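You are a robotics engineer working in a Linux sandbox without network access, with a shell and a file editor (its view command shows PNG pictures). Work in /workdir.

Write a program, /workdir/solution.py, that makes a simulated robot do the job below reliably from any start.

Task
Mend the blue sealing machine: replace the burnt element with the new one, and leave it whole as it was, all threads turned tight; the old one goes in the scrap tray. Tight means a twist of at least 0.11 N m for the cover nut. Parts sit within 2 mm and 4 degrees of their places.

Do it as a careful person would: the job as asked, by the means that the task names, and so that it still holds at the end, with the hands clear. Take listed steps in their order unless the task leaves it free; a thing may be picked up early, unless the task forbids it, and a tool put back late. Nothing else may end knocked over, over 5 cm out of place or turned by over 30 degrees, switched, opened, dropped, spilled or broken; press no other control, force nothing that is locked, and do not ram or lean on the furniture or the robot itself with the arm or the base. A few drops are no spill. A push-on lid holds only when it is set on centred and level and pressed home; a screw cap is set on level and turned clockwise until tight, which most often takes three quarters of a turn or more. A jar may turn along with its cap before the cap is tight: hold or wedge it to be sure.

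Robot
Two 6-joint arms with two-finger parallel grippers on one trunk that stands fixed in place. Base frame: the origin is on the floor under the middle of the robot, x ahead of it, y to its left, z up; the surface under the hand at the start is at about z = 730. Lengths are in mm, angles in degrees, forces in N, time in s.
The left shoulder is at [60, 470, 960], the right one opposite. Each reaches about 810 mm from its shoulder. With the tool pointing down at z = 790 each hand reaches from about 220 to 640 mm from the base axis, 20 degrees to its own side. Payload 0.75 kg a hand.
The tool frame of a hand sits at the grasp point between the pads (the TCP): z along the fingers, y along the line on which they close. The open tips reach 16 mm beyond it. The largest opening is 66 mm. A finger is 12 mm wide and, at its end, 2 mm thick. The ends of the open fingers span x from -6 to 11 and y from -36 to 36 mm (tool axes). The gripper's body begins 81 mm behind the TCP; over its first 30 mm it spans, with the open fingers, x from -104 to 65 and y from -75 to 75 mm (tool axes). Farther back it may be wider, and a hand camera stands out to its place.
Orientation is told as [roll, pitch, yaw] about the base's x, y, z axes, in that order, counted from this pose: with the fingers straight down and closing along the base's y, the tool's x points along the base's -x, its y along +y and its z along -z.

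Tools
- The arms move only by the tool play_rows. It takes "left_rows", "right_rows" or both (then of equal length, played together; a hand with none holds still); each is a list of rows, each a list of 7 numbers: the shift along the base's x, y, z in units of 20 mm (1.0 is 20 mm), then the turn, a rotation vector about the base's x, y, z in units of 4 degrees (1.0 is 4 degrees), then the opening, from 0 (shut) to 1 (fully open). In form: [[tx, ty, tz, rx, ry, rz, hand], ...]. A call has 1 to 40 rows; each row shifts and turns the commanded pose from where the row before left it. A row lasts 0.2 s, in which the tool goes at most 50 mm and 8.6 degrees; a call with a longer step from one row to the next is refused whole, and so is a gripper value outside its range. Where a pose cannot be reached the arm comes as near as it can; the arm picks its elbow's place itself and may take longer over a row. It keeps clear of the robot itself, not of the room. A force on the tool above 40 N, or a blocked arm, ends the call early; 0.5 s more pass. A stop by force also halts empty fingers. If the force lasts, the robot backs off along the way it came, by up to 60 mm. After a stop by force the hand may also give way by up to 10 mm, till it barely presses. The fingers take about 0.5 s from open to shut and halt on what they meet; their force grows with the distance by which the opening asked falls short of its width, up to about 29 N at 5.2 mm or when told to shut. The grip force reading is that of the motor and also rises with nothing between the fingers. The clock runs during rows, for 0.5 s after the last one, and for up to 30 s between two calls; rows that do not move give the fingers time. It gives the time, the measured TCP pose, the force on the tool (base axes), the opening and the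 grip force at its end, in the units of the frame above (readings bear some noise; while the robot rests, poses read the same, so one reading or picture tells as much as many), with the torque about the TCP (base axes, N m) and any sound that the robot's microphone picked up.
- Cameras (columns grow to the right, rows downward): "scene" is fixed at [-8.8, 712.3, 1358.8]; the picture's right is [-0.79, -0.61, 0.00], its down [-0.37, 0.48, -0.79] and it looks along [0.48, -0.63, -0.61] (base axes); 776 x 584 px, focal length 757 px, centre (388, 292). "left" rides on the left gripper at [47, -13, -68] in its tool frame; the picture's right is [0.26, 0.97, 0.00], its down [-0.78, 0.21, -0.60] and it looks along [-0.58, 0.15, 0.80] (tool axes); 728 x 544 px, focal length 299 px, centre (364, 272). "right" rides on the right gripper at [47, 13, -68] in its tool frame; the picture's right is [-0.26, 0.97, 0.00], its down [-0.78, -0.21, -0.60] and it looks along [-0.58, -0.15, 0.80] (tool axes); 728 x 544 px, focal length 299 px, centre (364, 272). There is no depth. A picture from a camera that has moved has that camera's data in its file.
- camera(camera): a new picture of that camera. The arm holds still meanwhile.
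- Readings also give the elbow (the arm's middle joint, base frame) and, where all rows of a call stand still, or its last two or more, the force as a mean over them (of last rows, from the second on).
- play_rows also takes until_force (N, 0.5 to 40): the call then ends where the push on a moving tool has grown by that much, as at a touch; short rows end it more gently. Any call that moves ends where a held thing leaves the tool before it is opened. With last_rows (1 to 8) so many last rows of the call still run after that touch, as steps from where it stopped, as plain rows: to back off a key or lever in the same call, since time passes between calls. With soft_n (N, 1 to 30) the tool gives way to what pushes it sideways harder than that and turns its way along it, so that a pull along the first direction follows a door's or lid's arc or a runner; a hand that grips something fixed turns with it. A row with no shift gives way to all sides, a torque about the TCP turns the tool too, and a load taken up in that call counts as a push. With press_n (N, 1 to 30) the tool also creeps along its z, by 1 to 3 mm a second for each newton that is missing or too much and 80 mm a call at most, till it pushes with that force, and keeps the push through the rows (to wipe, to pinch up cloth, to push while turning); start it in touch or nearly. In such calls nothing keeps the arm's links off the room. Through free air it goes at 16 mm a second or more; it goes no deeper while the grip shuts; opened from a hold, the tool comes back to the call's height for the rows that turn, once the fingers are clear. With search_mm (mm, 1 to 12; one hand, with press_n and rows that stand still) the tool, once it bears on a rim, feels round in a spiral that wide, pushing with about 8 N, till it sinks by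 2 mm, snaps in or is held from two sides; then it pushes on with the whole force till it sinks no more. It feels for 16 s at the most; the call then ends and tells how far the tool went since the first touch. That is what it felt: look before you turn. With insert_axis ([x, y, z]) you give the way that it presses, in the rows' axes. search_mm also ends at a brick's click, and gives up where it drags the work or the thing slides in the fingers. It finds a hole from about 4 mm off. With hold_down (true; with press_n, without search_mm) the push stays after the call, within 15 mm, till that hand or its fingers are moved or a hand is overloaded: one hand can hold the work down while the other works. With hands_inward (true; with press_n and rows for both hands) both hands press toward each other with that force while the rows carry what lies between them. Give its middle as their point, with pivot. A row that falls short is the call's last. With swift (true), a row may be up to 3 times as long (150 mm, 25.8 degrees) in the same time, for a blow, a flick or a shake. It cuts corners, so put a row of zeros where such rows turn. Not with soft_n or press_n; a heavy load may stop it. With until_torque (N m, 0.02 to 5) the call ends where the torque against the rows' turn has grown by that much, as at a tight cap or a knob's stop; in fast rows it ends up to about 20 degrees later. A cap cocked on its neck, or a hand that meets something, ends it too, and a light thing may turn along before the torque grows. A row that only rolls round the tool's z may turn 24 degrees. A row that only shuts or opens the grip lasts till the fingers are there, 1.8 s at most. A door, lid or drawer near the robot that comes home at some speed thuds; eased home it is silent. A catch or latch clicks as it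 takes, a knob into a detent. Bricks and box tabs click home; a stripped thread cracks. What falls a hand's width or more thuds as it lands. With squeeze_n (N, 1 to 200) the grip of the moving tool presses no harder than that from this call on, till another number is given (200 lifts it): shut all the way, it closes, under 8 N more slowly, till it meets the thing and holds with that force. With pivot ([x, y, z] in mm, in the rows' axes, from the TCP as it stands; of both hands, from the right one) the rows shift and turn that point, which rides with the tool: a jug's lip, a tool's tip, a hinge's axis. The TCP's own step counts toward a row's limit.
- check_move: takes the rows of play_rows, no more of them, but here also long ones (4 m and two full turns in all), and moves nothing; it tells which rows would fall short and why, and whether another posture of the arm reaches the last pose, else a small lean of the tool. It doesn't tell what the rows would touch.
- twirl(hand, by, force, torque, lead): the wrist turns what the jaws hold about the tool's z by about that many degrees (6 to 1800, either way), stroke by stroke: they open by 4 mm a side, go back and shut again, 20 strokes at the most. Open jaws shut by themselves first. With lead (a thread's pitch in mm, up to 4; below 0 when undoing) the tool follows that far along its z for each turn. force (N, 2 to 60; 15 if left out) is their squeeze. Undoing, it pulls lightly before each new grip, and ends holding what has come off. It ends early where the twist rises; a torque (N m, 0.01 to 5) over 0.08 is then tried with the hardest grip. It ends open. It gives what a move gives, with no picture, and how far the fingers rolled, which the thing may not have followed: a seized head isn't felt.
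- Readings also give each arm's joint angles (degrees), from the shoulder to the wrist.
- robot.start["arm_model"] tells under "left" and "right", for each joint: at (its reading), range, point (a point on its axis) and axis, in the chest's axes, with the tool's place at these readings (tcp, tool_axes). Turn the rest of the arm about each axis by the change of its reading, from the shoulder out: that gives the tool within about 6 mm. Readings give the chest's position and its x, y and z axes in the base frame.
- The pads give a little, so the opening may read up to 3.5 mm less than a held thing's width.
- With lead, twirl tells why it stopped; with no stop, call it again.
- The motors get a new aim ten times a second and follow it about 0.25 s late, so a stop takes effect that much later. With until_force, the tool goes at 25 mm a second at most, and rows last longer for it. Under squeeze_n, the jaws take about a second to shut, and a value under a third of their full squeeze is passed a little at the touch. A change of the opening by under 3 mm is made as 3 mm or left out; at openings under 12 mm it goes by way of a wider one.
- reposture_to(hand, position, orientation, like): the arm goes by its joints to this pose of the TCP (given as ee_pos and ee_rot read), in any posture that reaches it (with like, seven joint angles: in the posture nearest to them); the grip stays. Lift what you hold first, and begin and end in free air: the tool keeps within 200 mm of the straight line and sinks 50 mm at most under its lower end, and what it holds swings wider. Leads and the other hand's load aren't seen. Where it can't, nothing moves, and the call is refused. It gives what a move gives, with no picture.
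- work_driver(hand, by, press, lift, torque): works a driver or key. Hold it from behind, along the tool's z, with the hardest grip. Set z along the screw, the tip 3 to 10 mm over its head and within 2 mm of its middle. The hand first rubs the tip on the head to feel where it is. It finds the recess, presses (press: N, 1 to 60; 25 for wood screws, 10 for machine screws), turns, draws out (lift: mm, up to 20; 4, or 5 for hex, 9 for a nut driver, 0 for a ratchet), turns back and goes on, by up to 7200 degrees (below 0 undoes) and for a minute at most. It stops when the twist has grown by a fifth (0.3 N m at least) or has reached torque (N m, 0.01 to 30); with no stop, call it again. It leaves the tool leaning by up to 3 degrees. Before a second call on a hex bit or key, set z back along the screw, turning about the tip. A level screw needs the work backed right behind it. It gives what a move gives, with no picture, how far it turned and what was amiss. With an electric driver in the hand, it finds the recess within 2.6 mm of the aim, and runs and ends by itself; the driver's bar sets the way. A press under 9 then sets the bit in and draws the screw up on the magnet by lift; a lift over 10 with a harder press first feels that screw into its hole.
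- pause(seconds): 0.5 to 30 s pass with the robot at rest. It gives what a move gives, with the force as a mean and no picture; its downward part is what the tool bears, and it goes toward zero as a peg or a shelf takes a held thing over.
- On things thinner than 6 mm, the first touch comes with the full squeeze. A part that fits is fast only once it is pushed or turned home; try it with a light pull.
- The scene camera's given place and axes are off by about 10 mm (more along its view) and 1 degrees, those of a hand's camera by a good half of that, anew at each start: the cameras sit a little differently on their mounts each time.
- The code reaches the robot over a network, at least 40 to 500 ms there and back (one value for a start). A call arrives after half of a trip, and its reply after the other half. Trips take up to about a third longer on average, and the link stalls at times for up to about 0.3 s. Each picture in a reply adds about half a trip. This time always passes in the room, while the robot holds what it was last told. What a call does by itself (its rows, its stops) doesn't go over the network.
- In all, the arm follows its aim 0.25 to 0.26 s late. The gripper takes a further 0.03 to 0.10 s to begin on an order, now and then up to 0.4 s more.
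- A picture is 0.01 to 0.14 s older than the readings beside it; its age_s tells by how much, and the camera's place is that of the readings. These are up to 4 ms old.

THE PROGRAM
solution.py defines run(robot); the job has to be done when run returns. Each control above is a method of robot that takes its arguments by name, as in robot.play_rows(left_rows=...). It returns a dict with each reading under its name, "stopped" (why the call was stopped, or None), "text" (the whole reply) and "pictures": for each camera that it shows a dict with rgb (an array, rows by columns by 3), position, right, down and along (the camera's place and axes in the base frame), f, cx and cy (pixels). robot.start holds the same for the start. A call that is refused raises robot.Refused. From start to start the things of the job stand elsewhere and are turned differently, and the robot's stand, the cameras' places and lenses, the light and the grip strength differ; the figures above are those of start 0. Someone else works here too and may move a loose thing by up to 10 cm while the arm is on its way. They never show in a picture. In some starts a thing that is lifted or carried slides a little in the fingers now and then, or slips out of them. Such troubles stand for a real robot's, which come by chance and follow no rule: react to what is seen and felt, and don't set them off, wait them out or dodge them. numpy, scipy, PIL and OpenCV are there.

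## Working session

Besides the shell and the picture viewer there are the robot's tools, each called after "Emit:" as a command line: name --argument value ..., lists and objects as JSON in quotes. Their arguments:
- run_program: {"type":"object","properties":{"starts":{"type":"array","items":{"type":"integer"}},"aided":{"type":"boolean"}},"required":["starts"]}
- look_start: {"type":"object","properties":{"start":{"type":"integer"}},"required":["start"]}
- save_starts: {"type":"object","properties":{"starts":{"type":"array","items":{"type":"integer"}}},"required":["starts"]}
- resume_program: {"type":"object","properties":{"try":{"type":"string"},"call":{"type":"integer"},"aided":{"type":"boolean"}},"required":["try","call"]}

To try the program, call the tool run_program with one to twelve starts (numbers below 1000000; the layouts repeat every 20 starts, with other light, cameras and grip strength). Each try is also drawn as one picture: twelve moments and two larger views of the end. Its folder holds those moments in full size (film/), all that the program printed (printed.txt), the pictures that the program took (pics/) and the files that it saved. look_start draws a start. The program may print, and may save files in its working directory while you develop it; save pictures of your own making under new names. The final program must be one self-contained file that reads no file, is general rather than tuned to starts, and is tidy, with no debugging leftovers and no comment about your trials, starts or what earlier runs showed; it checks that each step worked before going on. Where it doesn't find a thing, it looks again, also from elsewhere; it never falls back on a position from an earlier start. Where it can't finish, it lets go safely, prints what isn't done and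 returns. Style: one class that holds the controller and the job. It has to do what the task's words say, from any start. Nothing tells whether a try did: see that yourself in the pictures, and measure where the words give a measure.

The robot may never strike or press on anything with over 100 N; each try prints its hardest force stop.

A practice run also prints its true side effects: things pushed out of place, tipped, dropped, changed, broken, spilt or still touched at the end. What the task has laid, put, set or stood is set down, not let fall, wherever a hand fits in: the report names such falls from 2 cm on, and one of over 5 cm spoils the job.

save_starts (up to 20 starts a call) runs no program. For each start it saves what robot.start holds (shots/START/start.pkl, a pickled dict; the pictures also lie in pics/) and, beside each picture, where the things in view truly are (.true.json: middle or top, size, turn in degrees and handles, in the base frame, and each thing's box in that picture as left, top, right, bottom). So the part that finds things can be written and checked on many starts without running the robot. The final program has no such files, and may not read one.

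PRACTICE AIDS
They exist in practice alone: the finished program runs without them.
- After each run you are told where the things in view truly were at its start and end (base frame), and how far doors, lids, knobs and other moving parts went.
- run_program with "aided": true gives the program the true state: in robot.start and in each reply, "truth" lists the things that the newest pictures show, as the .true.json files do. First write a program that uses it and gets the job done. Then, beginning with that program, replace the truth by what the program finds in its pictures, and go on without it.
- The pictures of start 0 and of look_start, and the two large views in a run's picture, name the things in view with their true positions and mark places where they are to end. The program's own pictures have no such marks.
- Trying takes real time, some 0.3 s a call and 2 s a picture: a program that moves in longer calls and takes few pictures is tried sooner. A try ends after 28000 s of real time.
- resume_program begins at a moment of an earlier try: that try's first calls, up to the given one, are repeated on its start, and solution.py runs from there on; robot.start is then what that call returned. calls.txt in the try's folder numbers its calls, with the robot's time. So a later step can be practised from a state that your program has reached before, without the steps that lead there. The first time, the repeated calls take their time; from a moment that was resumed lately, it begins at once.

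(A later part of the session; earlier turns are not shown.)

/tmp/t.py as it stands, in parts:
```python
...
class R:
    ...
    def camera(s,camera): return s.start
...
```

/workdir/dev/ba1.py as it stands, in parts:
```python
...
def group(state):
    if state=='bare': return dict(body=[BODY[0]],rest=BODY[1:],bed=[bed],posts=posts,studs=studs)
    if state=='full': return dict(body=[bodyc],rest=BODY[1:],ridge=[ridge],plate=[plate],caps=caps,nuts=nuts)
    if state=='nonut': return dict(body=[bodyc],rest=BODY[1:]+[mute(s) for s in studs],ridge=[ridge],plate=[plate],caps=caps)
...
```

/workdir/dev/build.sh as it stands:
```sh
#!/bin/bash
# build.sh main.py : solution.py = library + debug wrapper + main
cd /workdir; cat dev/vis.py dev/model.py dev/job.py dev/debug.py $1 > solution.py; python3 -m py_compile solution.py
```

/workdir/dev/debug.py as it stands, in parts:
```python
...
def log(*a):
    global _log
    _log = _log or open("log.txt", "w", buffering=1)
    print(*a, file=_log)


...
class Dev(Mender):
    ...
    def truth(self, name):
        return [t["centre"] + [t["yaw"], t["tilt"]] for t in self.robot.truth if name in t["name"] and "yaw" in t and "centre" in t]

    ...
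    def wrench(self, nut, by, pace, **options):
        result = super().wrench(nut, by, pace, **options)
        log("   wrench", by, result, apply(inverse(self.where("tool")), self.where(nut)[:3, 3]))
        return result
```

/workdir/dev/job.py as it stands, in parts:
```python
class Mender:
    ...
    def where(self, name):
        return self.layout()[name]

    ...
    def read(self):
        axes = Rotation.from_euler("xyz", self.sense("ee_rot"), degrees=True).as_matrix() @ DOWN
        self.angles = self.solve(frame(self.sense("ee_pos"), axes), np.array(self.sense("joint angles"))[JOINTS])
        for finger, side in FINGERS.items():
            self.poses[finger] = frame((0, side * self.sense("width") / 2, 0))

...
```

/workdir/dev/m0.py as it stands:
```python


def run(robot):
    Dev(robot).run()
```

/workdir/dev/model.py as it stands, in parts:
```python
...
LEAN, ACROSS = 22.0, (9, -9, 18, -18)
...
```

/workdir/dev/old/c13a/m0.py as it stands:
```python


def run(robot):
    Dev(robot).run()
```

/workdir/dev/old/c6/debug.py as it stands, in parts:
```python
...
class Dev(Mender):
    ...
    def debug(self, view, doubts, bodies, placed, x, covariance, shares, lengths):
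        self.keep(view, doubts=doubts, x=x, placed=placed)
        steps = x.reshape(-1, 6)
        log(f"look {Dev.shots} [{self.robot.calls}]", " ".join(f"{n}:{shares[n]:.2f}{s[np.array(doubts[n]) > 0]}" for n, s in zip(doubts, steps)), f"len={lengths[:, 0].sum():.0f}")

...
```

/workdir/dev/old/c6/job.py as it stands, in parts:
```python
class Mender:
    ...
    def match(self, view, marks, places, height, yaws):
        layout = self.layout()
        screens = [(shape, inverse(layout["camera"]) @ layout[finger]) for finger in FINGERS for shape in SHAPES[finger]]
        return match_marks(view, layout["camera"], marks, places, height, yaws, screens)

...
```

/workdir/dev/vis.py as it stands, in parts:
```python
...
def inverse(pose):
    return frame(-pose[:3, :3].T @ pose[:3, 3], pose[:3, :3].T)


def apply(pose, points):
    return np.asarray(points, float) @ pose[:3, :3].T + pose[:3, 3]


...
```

```bash
cd /workdir; cp solution.py dev/old/c14a/solution_clean.py; head -c 1200 runs/078_start605/calls.txt; echo; tail -12 runs/078_start605/calls.txt | cut -c1-200; ls runs/078_start605/pics | tail -8; ls runs/078_start605/pics | wc -l; for r in runs/078_*; do echo $r $(grep -ci "left the tool" $r/calls.txt) $(grep -ci "torque" $r/calls.txt); done
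```

```text
1 0.1 s camera
2 3.4 s reposture_to
3 4.2 s reposture_to
4 7.6 s play_rows
5 7.7 s camera
6 11.2 s play_rows
7 11.2 s camera
8 16.4 s play_rows
9 16.5 s camera
10 25.6 s play_rows
11 30.4 s play_rows
12 30.4 s camera
13 36.2 s play_rows
14 36.2 s camera
15 39.8 s play_rows
16 40.1 s camera
17 46.1 s play_rows
18 46.2 s camera
19 49.5 s play_rows
20 49.6 s camera
21 53.4 s play_rows
22 53.5 s camera
23 60.3 s play_rows
24 60.4 s camera
25 68.7 s play_rows
26 68.8 s camera
27 72.6 s play_rows
28 72.6 s camera
29 78.0 s play_rows
30 78.1 s camera
31 87.0 s play_rows
32 87.1 s camera
33 95.1 s play_rows
34 95.2 s camera
35 98.1 s play_rows
36 98.1 s camera
37 100.9 s play_rows
38 102.3 s play_rows
39 103.5 s play_rows
40 106.9 s play_rows
41 108.0 s play_rows
42 110.3 s play_rows
43 112.9 s play_rows
44 114.0 s play_rows
45 117.0 s play_rows
46 118.2 s play_rows
47 120.2 s play_rows
48 121.4 s play_rows
49 125.6 s play_rows
50 126.8 s play_rows
51 128.6 s play_rows
52 130.8 s play_rows
53 130.8 s camera
54 134.0 s play_rows
55 135.2 s play_rows
56 136.9 s play_rows
57 138.1 s play_rows
58 142.3 s play_rows
59 143.5 s play_rows
60 144.8 s play_rows
61 147.0 s play_rows
62 147.1 s camera
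665 1249.8 s play_rows
666 1251.8 s play_rows
667 1252.6 s reposture_to
668 1252.7 s camera
669 1257.7 s play_rows
670 1257.7 s camera
671 1260.2 s play_rows
672 1260.3 s camera
673 1264.5 s play_rows
674 1264.6 s camera
675 1264.9 s camera
676 1268.6 s play_rows
727_left.json
727_left.png
729_left.json
729_left.png
731_left.json
731_left.png
732_left.json
732_left.png
278
runs/078_start600 0 0
runs/078_start601 0 0
runs/078_start602 0 0
runs/078_start603 0 0
runs/078_start604 0 0
runs/078_start605 0 0
runs/078_start606 0 0
runs/078_start607 0 0
runs/078_start608 0 0
runs/078_start609 0 0
runs/078_start610 0 0
runs/078_start611 0 0
```

```bash
cd /workdir && ls -la runs/078_start605 | head -20; python3 - <<'E'
import glob,cv2,numpy as np
ims=[]
for s in (605,609):
    fs=sorted(glob.glob(f'runs/078_start{s}/pics/*.png'),key=lambda f:int(f.split('/')[-1].split('_')[0]))
    for f in (fs[-3],fs[-1]):
        im=cv2.imread(f); cv2.putText(im,f.split('/',1)[1],(8,530),0,.7,(0,255,255),2); ims.append(im)
cv2.imwrite('/tmp/a.png',np.vstack([np.hstack(ims[:2]),np.hstack(ims[2:])]))
E
```

```text
total 1348
drwxr-xr-x   4 agent agent    4096 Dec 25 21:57 .
drwxr-xr-x 206 agent agent   12288 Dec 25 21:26 ..
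-rw-r--r--   1 agent agent   14472 Jan  1  1970 calls.txt
drwxr-xr-x   2 agent agent    4096 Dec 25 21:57 film
-rw-r--r--   1 agent agent 1244709 Jan  1  1970 film.png
drwxr-xr-x   2 agent agent   12288 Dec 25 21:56 pics
-rw-r--r--   1 agent agent      22 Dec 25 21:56 printed.txt
-rw-r--r--   1 agent agent   78023 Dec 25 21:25 solution.py
```

View /tmp/a.png

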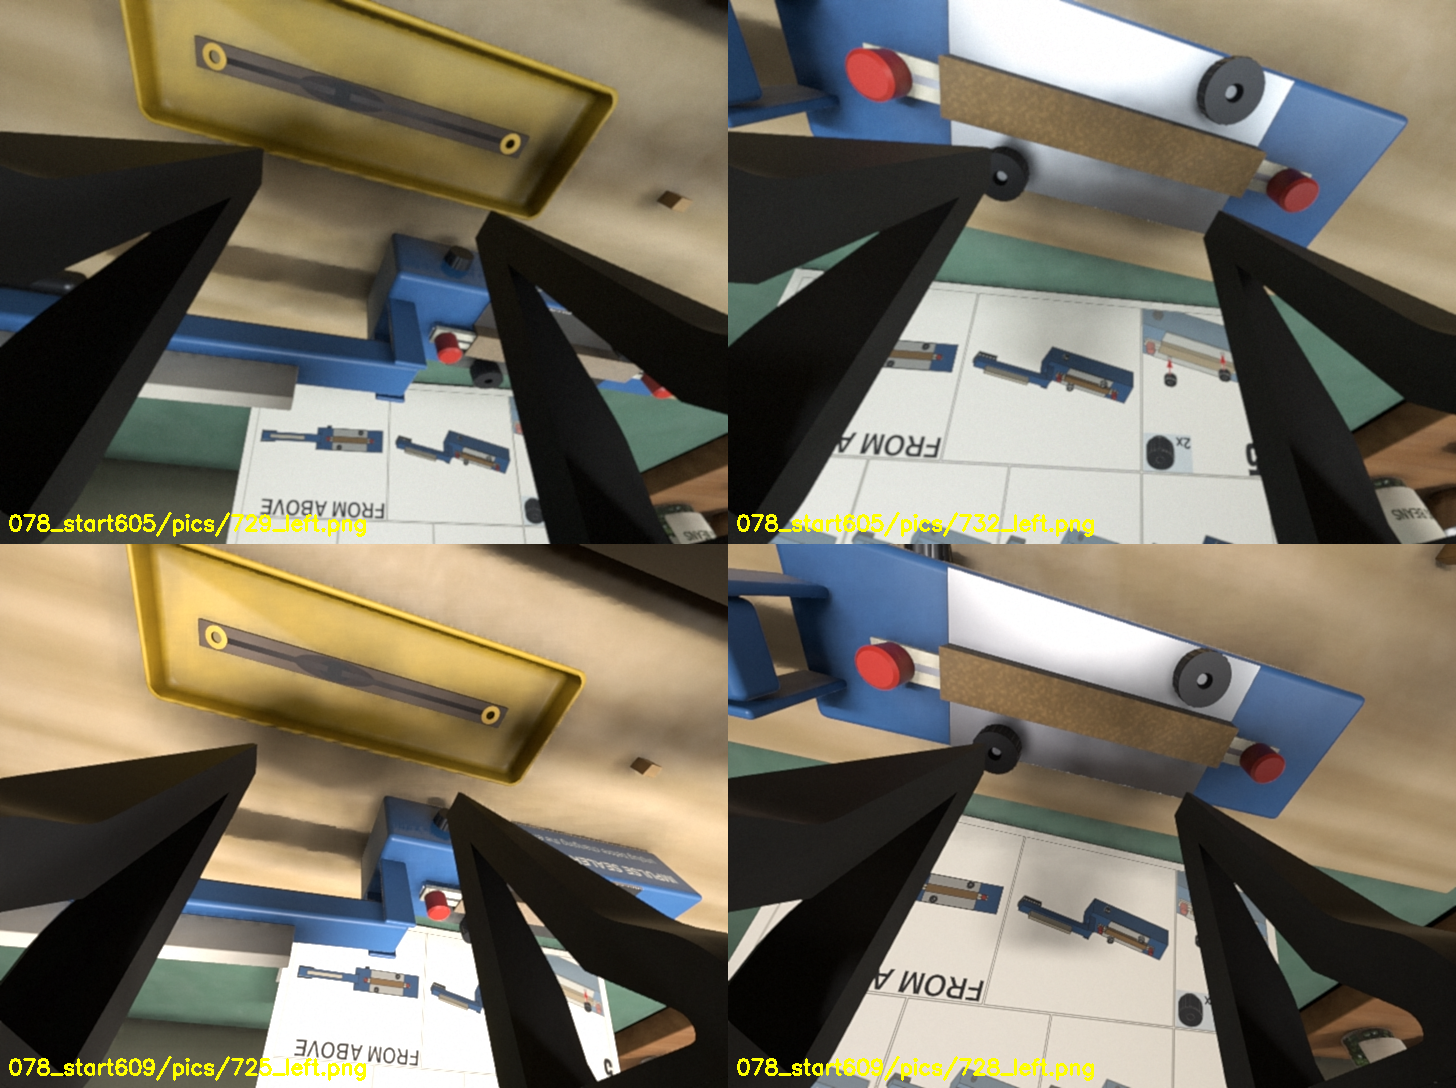

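```bash
cd /workdir; awk '/checkpoint fit_cover/{f=1} f' runs/076_start516/log.txt | grep -n -B7 -A1 "wrench" | cut -c1-175 | sed -n 1,60p
```

```text
88-      . [539] t=963.6 p=[-26.38  45.33  82.62] yaw=39.5 tilt=[-0.17  0.26] F=[-2.3, 0.1, -4.0] M=[-0.01, 0.06, 0.15] w=27.3 g=0.0 lag=[-0.44 -1.   -0.56 -0.15  0.22  0.29] 
89-      . [540] t=964.7 p=[-24.67  43.03  83.  ] yaw=40.3 tilt=[ 0.28 -0.28] F=[2.0, -1.2, -4.2] M=[0.1, 0.05, -0.14] w=27.3 g=0.1 lag=[-0.03 -1.03 -0.54  0.15  0.57  0.43] s
90-      . [541] t=966.1 p=[-25.47  43.53  83.1 ] yaw=40.3 tilt=[ 0.   -0.25] F=[0.9, 0.1, -1.5] M=[0.2, -0.1, 0.03] w=20.8 g=24.6 lag=[ 0.04 -1.   -0.56 -0.05  0.33  0.63] sa
91-      . [542] t=967.5 p=[-25.37  43.53  83.  ] yaw=40.3 tilt=[ 0.07 -0.33] F=[2.0, -1.0, 0.3] M=[-0.01, -0.18, 0.09] w=20.8 g=25.3 lag=[-0.18 -0.37 -0.1  -0.07  0.47  0.22]
92-      . [543] t=975.9 p=[-25.74  40.73  82.99] yaw=-39.6 tilt=[ 0.38 -0.45] F=[1.4, -2.1, 0.0] M=[-0.09, -0.21, 0.12] w=20.8 g=25.1 lag=[-0.61 -0.42 -0.    0.14  0.72 -0.45
93-      . [544] t=977.0 p=[-25.64  40.63  82.88] yaw=-39.6 tilt=[ 0.46 -0.52] F=[5.0, -4.4, 1.9] M=[0.02, 0.24, -0.07] w=20.8 g=25.1 lag=[-0.2  -0.37 -0.09 -0.04  0.47  0.18]
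94-      . [545] t=978.8 p=[-25.94  40.54  82.98] yaw=-39.5 tilt=[ 0.32 -0.53] F=[-1.6, 0.6, 0.0] M=[-0.06, -0.1, 0.03] w=26.7 g=0.1 lag=[-0.19 -0.39 -0.04 -0.17  0.33  0.18] 
95:   wrench -80 False [ 2.67 -0.2  22.4 ]
96-      . [546] t=983.4 p=[-27.56  44.53  82.82] yaw=39.8 tilt=[-0.3   0.28] F=[1.6, -1.5, -2.0] M=[-0.04, -0.15, -0.13] w=26.7 g=0.0 lag=[-0.43 -0.52 -0.03  0.04  0.12  0.73
97-      . [547] t=984.6 p=[-26.66  43.83  83.31] yaw=40.2 tilt=[-0.03  0.11] F=[-0.8, 0.1, -1.4] M=[0.09, 0.06, -0.04] w=26.7 g=0.1 lag=[-0.46 -0.28 -0.43  0.23 -0.    0.42] 
98-      . [548] t=986.0 p=[-26.36  43.43  83.4 ] yaw=40.3 tilt=[0.03 0.03] F=[-0.8, -0.3, 0.6] M=[0.06, 0.03, -0.08] w=20.8 g=25.1 lag=[-0.47 -0.29 -0.39  0.2   0.06  0.33] s
99-      . [549] t=987.1 p=[-26.36  43.33  83.4 ] yaw=40.3 tilt=[0.03 0.03] F=[4.4, -3.0, -0.1] M=[0.03, 0.18, 0.01] w=20.8 g=25.1 lag=[-0.21 -0.4  -0.02 -0.04  0.31  0.17] sa
100-      . [550] t=997.1 p=[-26.53  41.23  83.09] yaw=-40.0 tilt=[ 0.28 -0.11] F=[4.9, -5.4, -0.8] M=[0.2, -0.07, 0.06] w=20.8 g=25.4 lag=[-0.51 -0.48  0.04  0.1   0.58  0.07
101-      . [551] t=998.3 p=[-26.53  41.23  83.09] yaw=-40.0 tilt=[ 0.36 -0.17] F=[3.8, -2.9, 1.0] M=[0.02, 0.17, -0.01] w=20.8 g=25.3 lag=[-0.19 -0.34 -0.12 -0.04  0.45  0.18
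102-      . [552] t=1000.5 p=[-26.93  41.13  83.19] yaw=-40.0 tilt=[ 0.21 -0.18] F=[-1.7, 0.6, -0.4] M=[0.0, -0.13, 0.05] w=27.0 g=0.0 lag=[-0.19 -0.34 -0.09 -0.17  0.32  0.27
103:   wrench -80 False [ 1.41 -0.12 22.63]
104-      . [553] t=1005.1 p=[-27.46  44.33  83.31] yaw=39.8 tilt=[-0.44  0.29] F=[-3.9, 2.0, 0.7] M=[-0.03, -0.1, -0.13] w=27.0 g=0.1 lag=[-0.41 -0.16  0.09  0.07 -0.17  0.82
105-      . [554] t=1006.5 p=[-27.16  43.93  83.21] yaw=40.0 tilt=[-0.32  0.14] F=[-2.3, 0.4, -0.2] M=[-0.02, -0.16, -0.15] w=20.8 g=24.5 lag=[-0.4  -0.14  0.03  0.01  0.07  0
106-      . [555] t=1007.6 p=[-27.16  43.83  83.3 ] yaw=40.2 tilt=[-0.31  0.13] F=[1.9, -1.3, 0.7] M=[0.13, 0.26, 0.04] w=20.8 g=25.4 lag=[-0.21 -0.39 -0.02 -0.04  0.13 -0.01]
107-   [556] stopped in row 11 (left hand): the torque grew by the amount asked; the commanded pose is now the measured one
108-      . [556] t=1013.0 p=[-26.55  43.03  83.2 ] yaw=10.4 tilt=[-0.03  0.06] F=[-1.0, 1.4, -0.7] M=[0.14, 0.0, -0.28] w=20.8 g=24.6 lag=[-0.2  -0.39 -0.03 -0.04  0.15  0.2 
109-      . [557] t=1014.2 p=[-26.45  43.03  83.1 ] yaw=10.7 tilt=[-0.02  0.06] F=[-2.1, 1.6, 0.2] M=[0.01, -0.12, -0.15] w=20.8 g=24.7 lag=[-0.19 -0.41 -0.02 -0.03  0.16 -0.0
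110-      . [558] t=1015.6 p=[-26.65  42.83  83.2 ] yaw=10.8 tilt=[-0.11 -0.05] F=[-0.9, 0.9, 0.6] M=[-0.01, -0.05, -0.08] w=26.7 g=0.0 lag=[-0.16 -0.39 -0.03 -0.22  0.16 -0.0
111:   wrench -80 True [ 1.46 -0.68 22.64]
112-      . [559] t=1016.8 p=[-27.05  43.15  80.92] yaw=12.6 tilt=[-0.48  0.37] F=[-5.6, 5.1, 1.1] M=[-0.06, 0.0, -0.04] w=26.7 g=0.2 lag=[-0.16 -0.11 -0.3  -0.3  -0.18 -0.03]
113-      . [560] t=1017.9 p=[-25.65  43.14  82.01] yaw=12.4 tilt=[0.05 0.28] F=[4.0, -4.0, -1.3] M=[0.04, 0.01, 0.01] w=26.7 g=0.0 lag=[-0.37 -1.19  0.31  0.03 -0.16 -0.91] s
114-      . [561] t=1019.3 p=[-25.75  43.34  82.01] yaw=12.4 tilt=[0.05 0.28] F=[4.8, -4.5, -0.2] M=[0.15, 0.06, 0.0] w=20.8 g=24.9 lag=[-0.36 -1.16  0.26  0.03 -0.14 -0.89] s
115-      . [562] t=1020.5 p=[-25.75  43.34  82.01] yaw=12.4 tilt=[0.05 0.28] F=[-0.7, 0.5, -0.4] M=[-0.02, -0.17, 0.06] w=20.8 g=25.2 lag=[-0.2  -0.39 -0.03 -0.04  0.14 -0.29
116-      . [563] t=1026.3 p=[-25.74  42.14  82.11] yaw=-10.1 tilt=[0.11 0.18] F=[0.1, -1.2, -0.9] M=[-0.26, 0.04, 0.24] w=20.8 g=24.6 lag=[-0.32 -0.43  0.07 -0.07  0.18 -1.89
117-      . [564] t=1027.5 p=[-25.74  42.14  82.11] yaw=-10.3 tilt=[0.11 0.18] F=[-1.5, 2.3, 0.3] M=[-0.1, -0.17, -0.18] w=20.8 g=25.5 lag=[-0.2  -0.39 -0.03 -0.04  0.14 -0.09
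118-      . [565] t=1028.8 p=[-26.14  42.04  82.1 ] yaw=-10.1 tilt=[-0.01  0.1 ] F=[-0.4, 0.7, 0.9] M=[-0.01, -0.09, -0.09] w=26.7 g=0.0 lag=[-0.17 -0.38 -0.06 -0.22  0.11 -0.
119:   wrench -24 False [ 1.79 -0.53 21.55]
120-      . [566] t=1030.8 p=[-26.74  42.34  82.3 ] yaw=12.3 tilt=[-0.23  0.12] F=[2.3, -2.1, -3.2] M=[0.0, -0.02, -0.1] w=26.7 g=0.1 lag=[-0.49 -1.14  0.07  0.12  0.05 -0.24]
121-      . [567] t=1032.2 p=[-27.05  43.14  82.31] yaw=12.4 tilt=[-0.32  0.1 ] F=[1.4, -1.7, -0.7] M=[0.06, -0.06, -0.07] w=20.8 g=25.1 lag=[-0.39 -1.07 -0.06  0.01  0.03 -0.
122-      . [568] t=1033.3 p=[-27.05  43.14  82.31] yaw=12.5 tilt=[-0.32  0.1 ] F=[0.6, -1.1, 1.4] M=[0.12, 0.08, -0.09] w=20.8 g=24.8 lag=[-0.2  -0.39 -0.03 -0.04  0.14 -0.39
123-      . [569] t=1039.1 p=[-27.45  42.64  82.4 ] yaw=-10.9 tilt=[-0.45 -0.01] F=[-2.6, 1.4, -0.2] M=[-0.12, -0.15, 0.21] w=20.8 g=24.6 lag=[-0.21 -0.39 -0.   -0.24  0.07 -0
124-      . [570] t=1040.3 p=[-27.45  42.64  82.4 ] yaw=-10.9 tilt=[-0.45 -0.01] F=[-0.9, -0.5, 0.3] M=[0.12, -0.04, 0.04] w=20.5 g=25.2 lag=[-0.2  -0.39 -0.03 -0.04  0.14 -0.
125-      . [571] t=1041.7 p=[-27.35  42.24  82.3 ] yaw=-10.7 tilt=[-0.56 -0.09] F=[0.2, -1.1, -0.3] M=[-0.03, -0.14, -0.1] w=26.7 g=0.1 lag=[-0.16 -0.47  0.08 -0.22  0.07 -0.
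126:   wrench -24 False [ 0.37 -0.42 21.74]
127-      . [572] t=1043.5 p=[-28.64  43.62 101.09] yaw=-10.3 tilt=[-0.9   0.19] F=[-0.6, 1.0, -4.9] M=[-0.06, -0.05, -0.02] w=26.7 g=0.0 lag=[-0.17 -1.14 -0.53 -0.24  0.06 -0
--
217-      . [654] t=1182.0 p=[ 30.67 -40.15  81.8 ] yaw=39.8 tilt=[0.22 0.12] F=[6.0, -6.0, -3.2] M=[0.05, 0.08, 0.1] w=27.3 g=0.1 lag=[-0.28 -1.39  0.41  0.03 -0.18 -0.44] sa
218-      . [655] t=1183.2 p=[ 30.67 -40.56  82.89] yaw=40.4 tilt=[ 0.21 -0.02] F=[7.4, -6.8, -4.3] M=[0.01, -0.05, -0.1] w=27.3 g=0.1 lag=[-0.22 -1.42  0.35  0.4   0.01 -0.13
219-      . [656] t=1184.5 p=[ 30.46 -40.36  82.99] yaw=40.4 tilt=[ 0.2  -0.16] F=[8.3, -7.5, 0.6] M=[0.25, 0.04, -0.08] w=20.8 g=24.7 lag=[-0.17 -1.31  0.18  0.27  0.16 -0.01
220-      . [657] t=1185.7 p=[ 30.36 -40.36  82.99] yaw=40.4 tilt=[ 0.2  -0.16] F=[1.5, -1.4, -0.6] M=[0.15, 0.13, 0.03] w=20.8 g=24.6 lag=[-0.01 -0.55 -0.    0.   -0.08 -0.13
221-      . [658] t=1194.5 p=[ 30.34 -44.46  83.05] yaw=-39.1 tilt=[ 0.7  -0.69] F=[1.2, -4.0, -0.8] M=[-0.02, 0.15, 0.14] w=20.8 g=24.6 lag=[-0.37 -0.6   0.1   0.    0.56 -0.
222-      . [659] t=1195.7 p=[ 30.34 -44.46  83.05] yaw=-39.1 tilt=[ 0.7  -0.69] F=[-2.1, 1.7, -0.4] M=[-0.03, -0.04, 0.04] w=20.8 g=24.7 lag=[ 0.   -0.57  0.02  0.   -0.09 -0
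223-      . [660] t=1196.9 p=[ 30.44 -44.56  83.15] yaw=-39.1 tilt=[ 0.7  -0.69] F=[-1.2, 1.5, -0.4] M=[-0.07, -0.05, 0.03] w=27.0 g=0.1 lag=[-0.   -0.58  0.07  0.   -0.12 -0.
224:   wrench -80 False [ 3.66  0.16 23.82]
225-      . [661] t=1201.5 p=[ 29.37 -41.45  84.17] yaw=40.2 tilt=[-0.22 -0.12] F=[-1.8, 1.1, 1.1] M=[0.08, 0.11, -0.1] w=27.0 g=0.0 lag=[-0.23 -0.31  0.18 -0.03 -0.3   0.23] 
226-      . [662] t=1202.7 p=[ 31.37 -40.48  84.28] yaw=39.6 tilt=[0.28 0.04] F=[-0.2, -0.2, 2.5] M=[0.11, 0.06, 0.03] w=27.0 g=0.0 lag=[-0.19 -0.2   0.59  0.01 -0.38 -0.22] s
227-      . [663] t=1203.8 p=[ 30.57 -41.06  83.58] yaw=40.4 tilt=[ 0.06 -0.15] F=[0.5, 0.7, 1.6] M=[-0.09, -0.05, -0.07] w=27.0 g=0.1 lag=[ 0.14 -0.03  0.75  0.17 -0.38 -0.  
228-      . [664] t=1205.2 p=[ 30.17 -40.66  83.48] yaw=40.4 tilt=[-0.14 -0.05] F=[-1.5, 1.4, 3.7] M=[-0.02, -0.11, 0.06] w=20.8 g=24.9 lag=[ 0.17 -0.07  0.8   0.09 -0.6   0.0
229-      . [665] t=1206.3 p=[ 30.07 -40.56  83.48] yaw=40.4 tilt=[-0.14 -0.05] F=[-1.0, -0.8, -3.8] M=[-0.11, -0.27, 0.04] w=20.8 g=25.2 lag=[ 0.   -0.54  0.15 -0.   -0.07 -0
230-      . [666] t=1216.3 p=[ 29.95 -44.06  83.55] yaw=-39.6 tilt=[ 0.18 -0.52] F=[1.9, -3.0, -5.2] M=[0.12, -0.14, 0.04] w=20.8 g=25.4 lag=[-0.28 -0.61  0.29 -0.09  0.38 -0.
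231-      . [667] t=1217.5 p=[ 29.95 -44.16  83.55] yaw=-39.6 tilt=[ 0.18 -0.52] F=[1.0, -2.7, -3.8] M=[-0.03, 0.09, 0.05] w=20.8 g=24.8 lag=[-0.01 -0.58  0.22  0.   -0.1  -0.
232-      . [668] t=1219.1 p=[ 30.15 -44.46  83.54] yaw=-39.6 tilt=[ 0.26 -0.58] F=[1.9, -1.5, 0.0] M=[0.03, 0.09, 0.05] w=26.7 g=0.1 lag=[-0.02 -0.58  0.22  0.    0.   -0.14]
233:   wrench -80 False [ 3.2   0.32 24.24]
234-      . [669] t=1223.7 p=[ 27.98 -39.02  82.6 ] yaw=39.8 tilt=[-0.47  0.34] F=[2.7, -2.8, -1.9] M=[-0.03, -0.11, -0.06] w=26.7 g=0.2 lag=[-0.2  -1.11  0.43 -0.13 -0.44  0.
235-      . [670] t=1224.9 p=[ 30.86 -40.46  82.99] yaw=40.5 tilt=[ 0.28 -0.1 ] F=[-1.2, 1.3, -2.7] M=[0.04, 0.11, -0.04] w=26.7 g=0.0 lag=[-0.05 -0.83 -0.21 -0.11 -0.14  0.06
```

```bash
cd /workdir && cat > /tmp/tq.py <<'E'
import re,glob,sys,numpy as np
for f in sorted(glob.glob(f'runs/{sys.argv[1]}_*/log.txt')):
    L=open(f).read().split('\n'); out=[]
    for i,l in enumerate(L):
        m=re.match(r'\s+wrench (-\d+) (\w+)',l)
        if not m: continue
        rows=[x for x in L[max(0,i-12):i] if x.startswith('      .')]
        ts=[float(re.search(r't=([\d.]+)',x).group(1)) for x in rows]
        shut=[k for k,x in enumerate(rows) if float(re.search(r' w=([\d.]+)',x).group(1))<23 and k]
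        k=max(shut[-4:],key=lambda k:ts[k]-ts[k-1])
        lag=float(re.search(r'lag=\[(.*?)\]',rows[k]).group(1).split()[5]); mz=float(re.search(r'M=\[(.*?)\]',rows[k]).group(1).split(',')[2])
        out.append((m.group(1),m.group(2),abs(lag),mz))
    free=[o for o in out if o[0]=='-80' and o[1]=='False']; slip=[o for o in out if o[0]=='-24']
    if slip: print(f.split('/')[1],'free lag %.2f Mz %.2f (n=%d)'%(np.median([o[2] for o in free]),np.median([o[3] for o in free]),len(free)),'| last turns lag',[o[2] for o in slip],'Mz',[o[3] for o in slip])
E
python3 /tmp/tq.py 076; python3 /tmp/tq.py 071
```

```text
076_start430 free lag 0.23 Mz 0.13 (n=4) | last turns lag [0.93, 0.66, 0.72, 0.93] Mz [0.21, 0.2, 0.21, 0.27]
076_start501 free lag 0.23 Mz 0.13 (n=4) | last turns lag [1.38, 1.31, 1.11, 1.14] Mz [0.24, 0.23, 0.28, 0.28]
076_start504 free lag 0.84 Mz 0.09 (n=4) | last turns lag [0.44, 0.69, 1.48, 1.52] Mz [0.37, 0.42, 0.3, 0.32]
076_start507 free lag 0.21 Mz 0.10 (n=4) | last turns lag [0.47, 0.44, 1.53, 1.09] Mz [0.25, 0.22, 0.31, 0.2]
076_start509 free lag 0.75 Mz 0.18 (n=4) | last turns lag [1.59, 2.79, 1.02, 1.29] Mz [0.25, 0.36, 0.43, 0.39]
076_start510 free lag 0.65 Mz 0.15 (n=4) | last turns lag [2.29, 2.31, 1.81, 1.41] Mz [0.34, 0.41, 0.36, 0.23]
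076_start514 free lag 0.34 Mz 0.12 (n=3) | last turns lag [1.53, 0.68, 1.0, 0.79] Mz [0.36, 0.28, 0.25, 0.19]
076_start515 free lag 0.79 Mz 0.14 (n=4) | last turns lag [2.26, 2.02, 0.97, 0.95] Mz [0.34, 0.39, 0.27, 0.33]
076_start516 free lag 0.40 Mz 0.09 (n=4) | last turns lag [1.89, 0.87, 0.81, 1.09] Mz [0.24, 0.21, 0.23, 0.26]
076_start518 free lag 0.30 Mz 0.15 (n=4) | last turns lag [1.26, 1.05, 0.63, 0.82] Mz [0.31, 0.34, 0.3, 0.37]
076_start519 free lag 0.54 Mz 0.11 (n=4) | last turns lag [0.89, 0.76, 1.87, 2.4] Mz [0.35, 0.32, 0.41, 0.42]
071_start412 free lag 0.31 Mz 0.15 (n=4) | last turns lag [1.2, 0.49, 1.32, 1.69] Mz [0.33, 0.28, 0.38, 0.39]
071_start413 free lag 0.50 Mz 0.13 (n=4) | last turns lag [0.12, 0.57, 0.64, 0.43] Mz [0.32, 0.22, 0.24, 0.3]
071_start415 free lag 0.42 Mz 0.14 (n=5) | last turns lag [0.6, 1.14, 0.1, 0.33] Mz [0.13, 0.32, 0.14, 0.16]
071_start416 free lag 0.32 Mz 0.12 (n=4) | last turns lag [1.31, 0.35, 0.11, 0.04] Mz [0.27, 0.19, 0.13, 0.14]
071_start417 free lag 0.29 Mz 0.08 (n=4) | last turns lag [0.75, 0.8, 0.04, 0.36] Mz [0.25, 0.22, 0.18, 0.2]
071_start418 free lag 0.56 Mz 0.10 (n=4) | last turns lag [0.29, 0.61, 0.31, 0.02] Mz [0.38, 0.38, 0.35, 0.17]
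071_start419 free lag 0.55 Mz 0.17 (n=4) | last turns lag [0.36, 0.2, 0.3, 0.34] Mz [0.18, 0.24, 0.18, 0.12]
071_start427 free lag 0.16 Mz 0.15 (n=4) | last turns lag [0.14, 0.4, 0.57, 0.5] Mz [0.21, 0.14, 0.18, 0.27]
071_start428 free lag 0.09 Mz 0.15 (n=4) | last turns lag [0.56, 0.76, 0.03, 0.04] Mz [0.25, 0.24, 0.23, 0.25]
071_start438 free lag 0.26 Mz 0.08 (n=5) | last turns lag [1.12, 0.35, 1.02, 0.89] Mz [0.33, 0.28, 0.33, 0.36]
```

```bash
cd /workdir
python3 - <<'E'
p='/workdir/dev/debug.py'; s=open(p).read()
s=s.replace('''        log("   wrench", by, result, apply(inverse(self.where("tool")), self.where(nut)[:3, 3]))
''','''        log("   wrench", by, result, apply(inverse(self.where("tool")), self.where(nut)[:3, 3]))
        if self.robot.truth and (result or by == -24):
            self.robot.camera(camera=self.hand)
            log("   after", nut, by, self.truth("cover nut"), self.truth("blue"))
''')
open(p,'w').write(s)
E
bash dev/build.sh dev/m0.py; cat dev/summ.py
```

```text
# summ.py RUNPREFIX : per-run digest of logs
import sys,glob,re
for f in sorted(glob.glob(f'/workdir/runs/{sys.argv[1]}_*/log.txt')):
    L=open(f).read().split('\n'); out=[]; last=0; wr=''; fmax=0; rises=[]
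    for l in L:
        m=re.search(r'F=\[([^]]*)\]',l)
        if m:
            v=[float(x) for x in m.group(1).split(',')]; fmax=max(fmax,sum(x*x for x in v)**.5)
        if l.startswith('   wrench'): wr+={'70':'u','-80':'T' if 'True' in l else 'w','-24':'s'}[l.split()[1]]
        if l.startswith('   rise'): rises.append(float(l.split()[1]))
        if 'stopped' in l and 'torque' not in l and l.startswith('   ['): out.append('STOP('+l[l.index(':')+2:][:22]+')')
        if 'heard' in l and not re.search('pop|snap',l): out.append(l.split('heard:')[1].strip()[:14])
        if l.startswith('== MISHAP'): out.append('!'+re.search(r"\(['\"](.*?)['\"]\)( |$)",l[l.index(')'):]).group(1)[:28] if re.search(r"\(['\"](.*?)['\"]\)( |$)",l[l.index(')'):]) else '!')
        if l.startswith('== checkpoint') and 'mishap' not in l:
            _,_,n,c,t=l.split(); c=int(c)
            s=f"{n.split('_')[0][0]}{n.split('_')[1][:3]}{n[-1] if n[-1].isdigit() else ''}:{c-last}"
            if wr: s+='/'+wr
            if rises: s+=f"/{len(rises)}r{rises[0]:.1f}>{rises[-1]:.1f}"
            if fmax>20: s+=f"/F{fmax:.0f}"
            out.append(s); last=c; wr=''; fmax=0; rises=[]
    print(f.split('/')[-2][4:],' '.join(out[3:]))
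```

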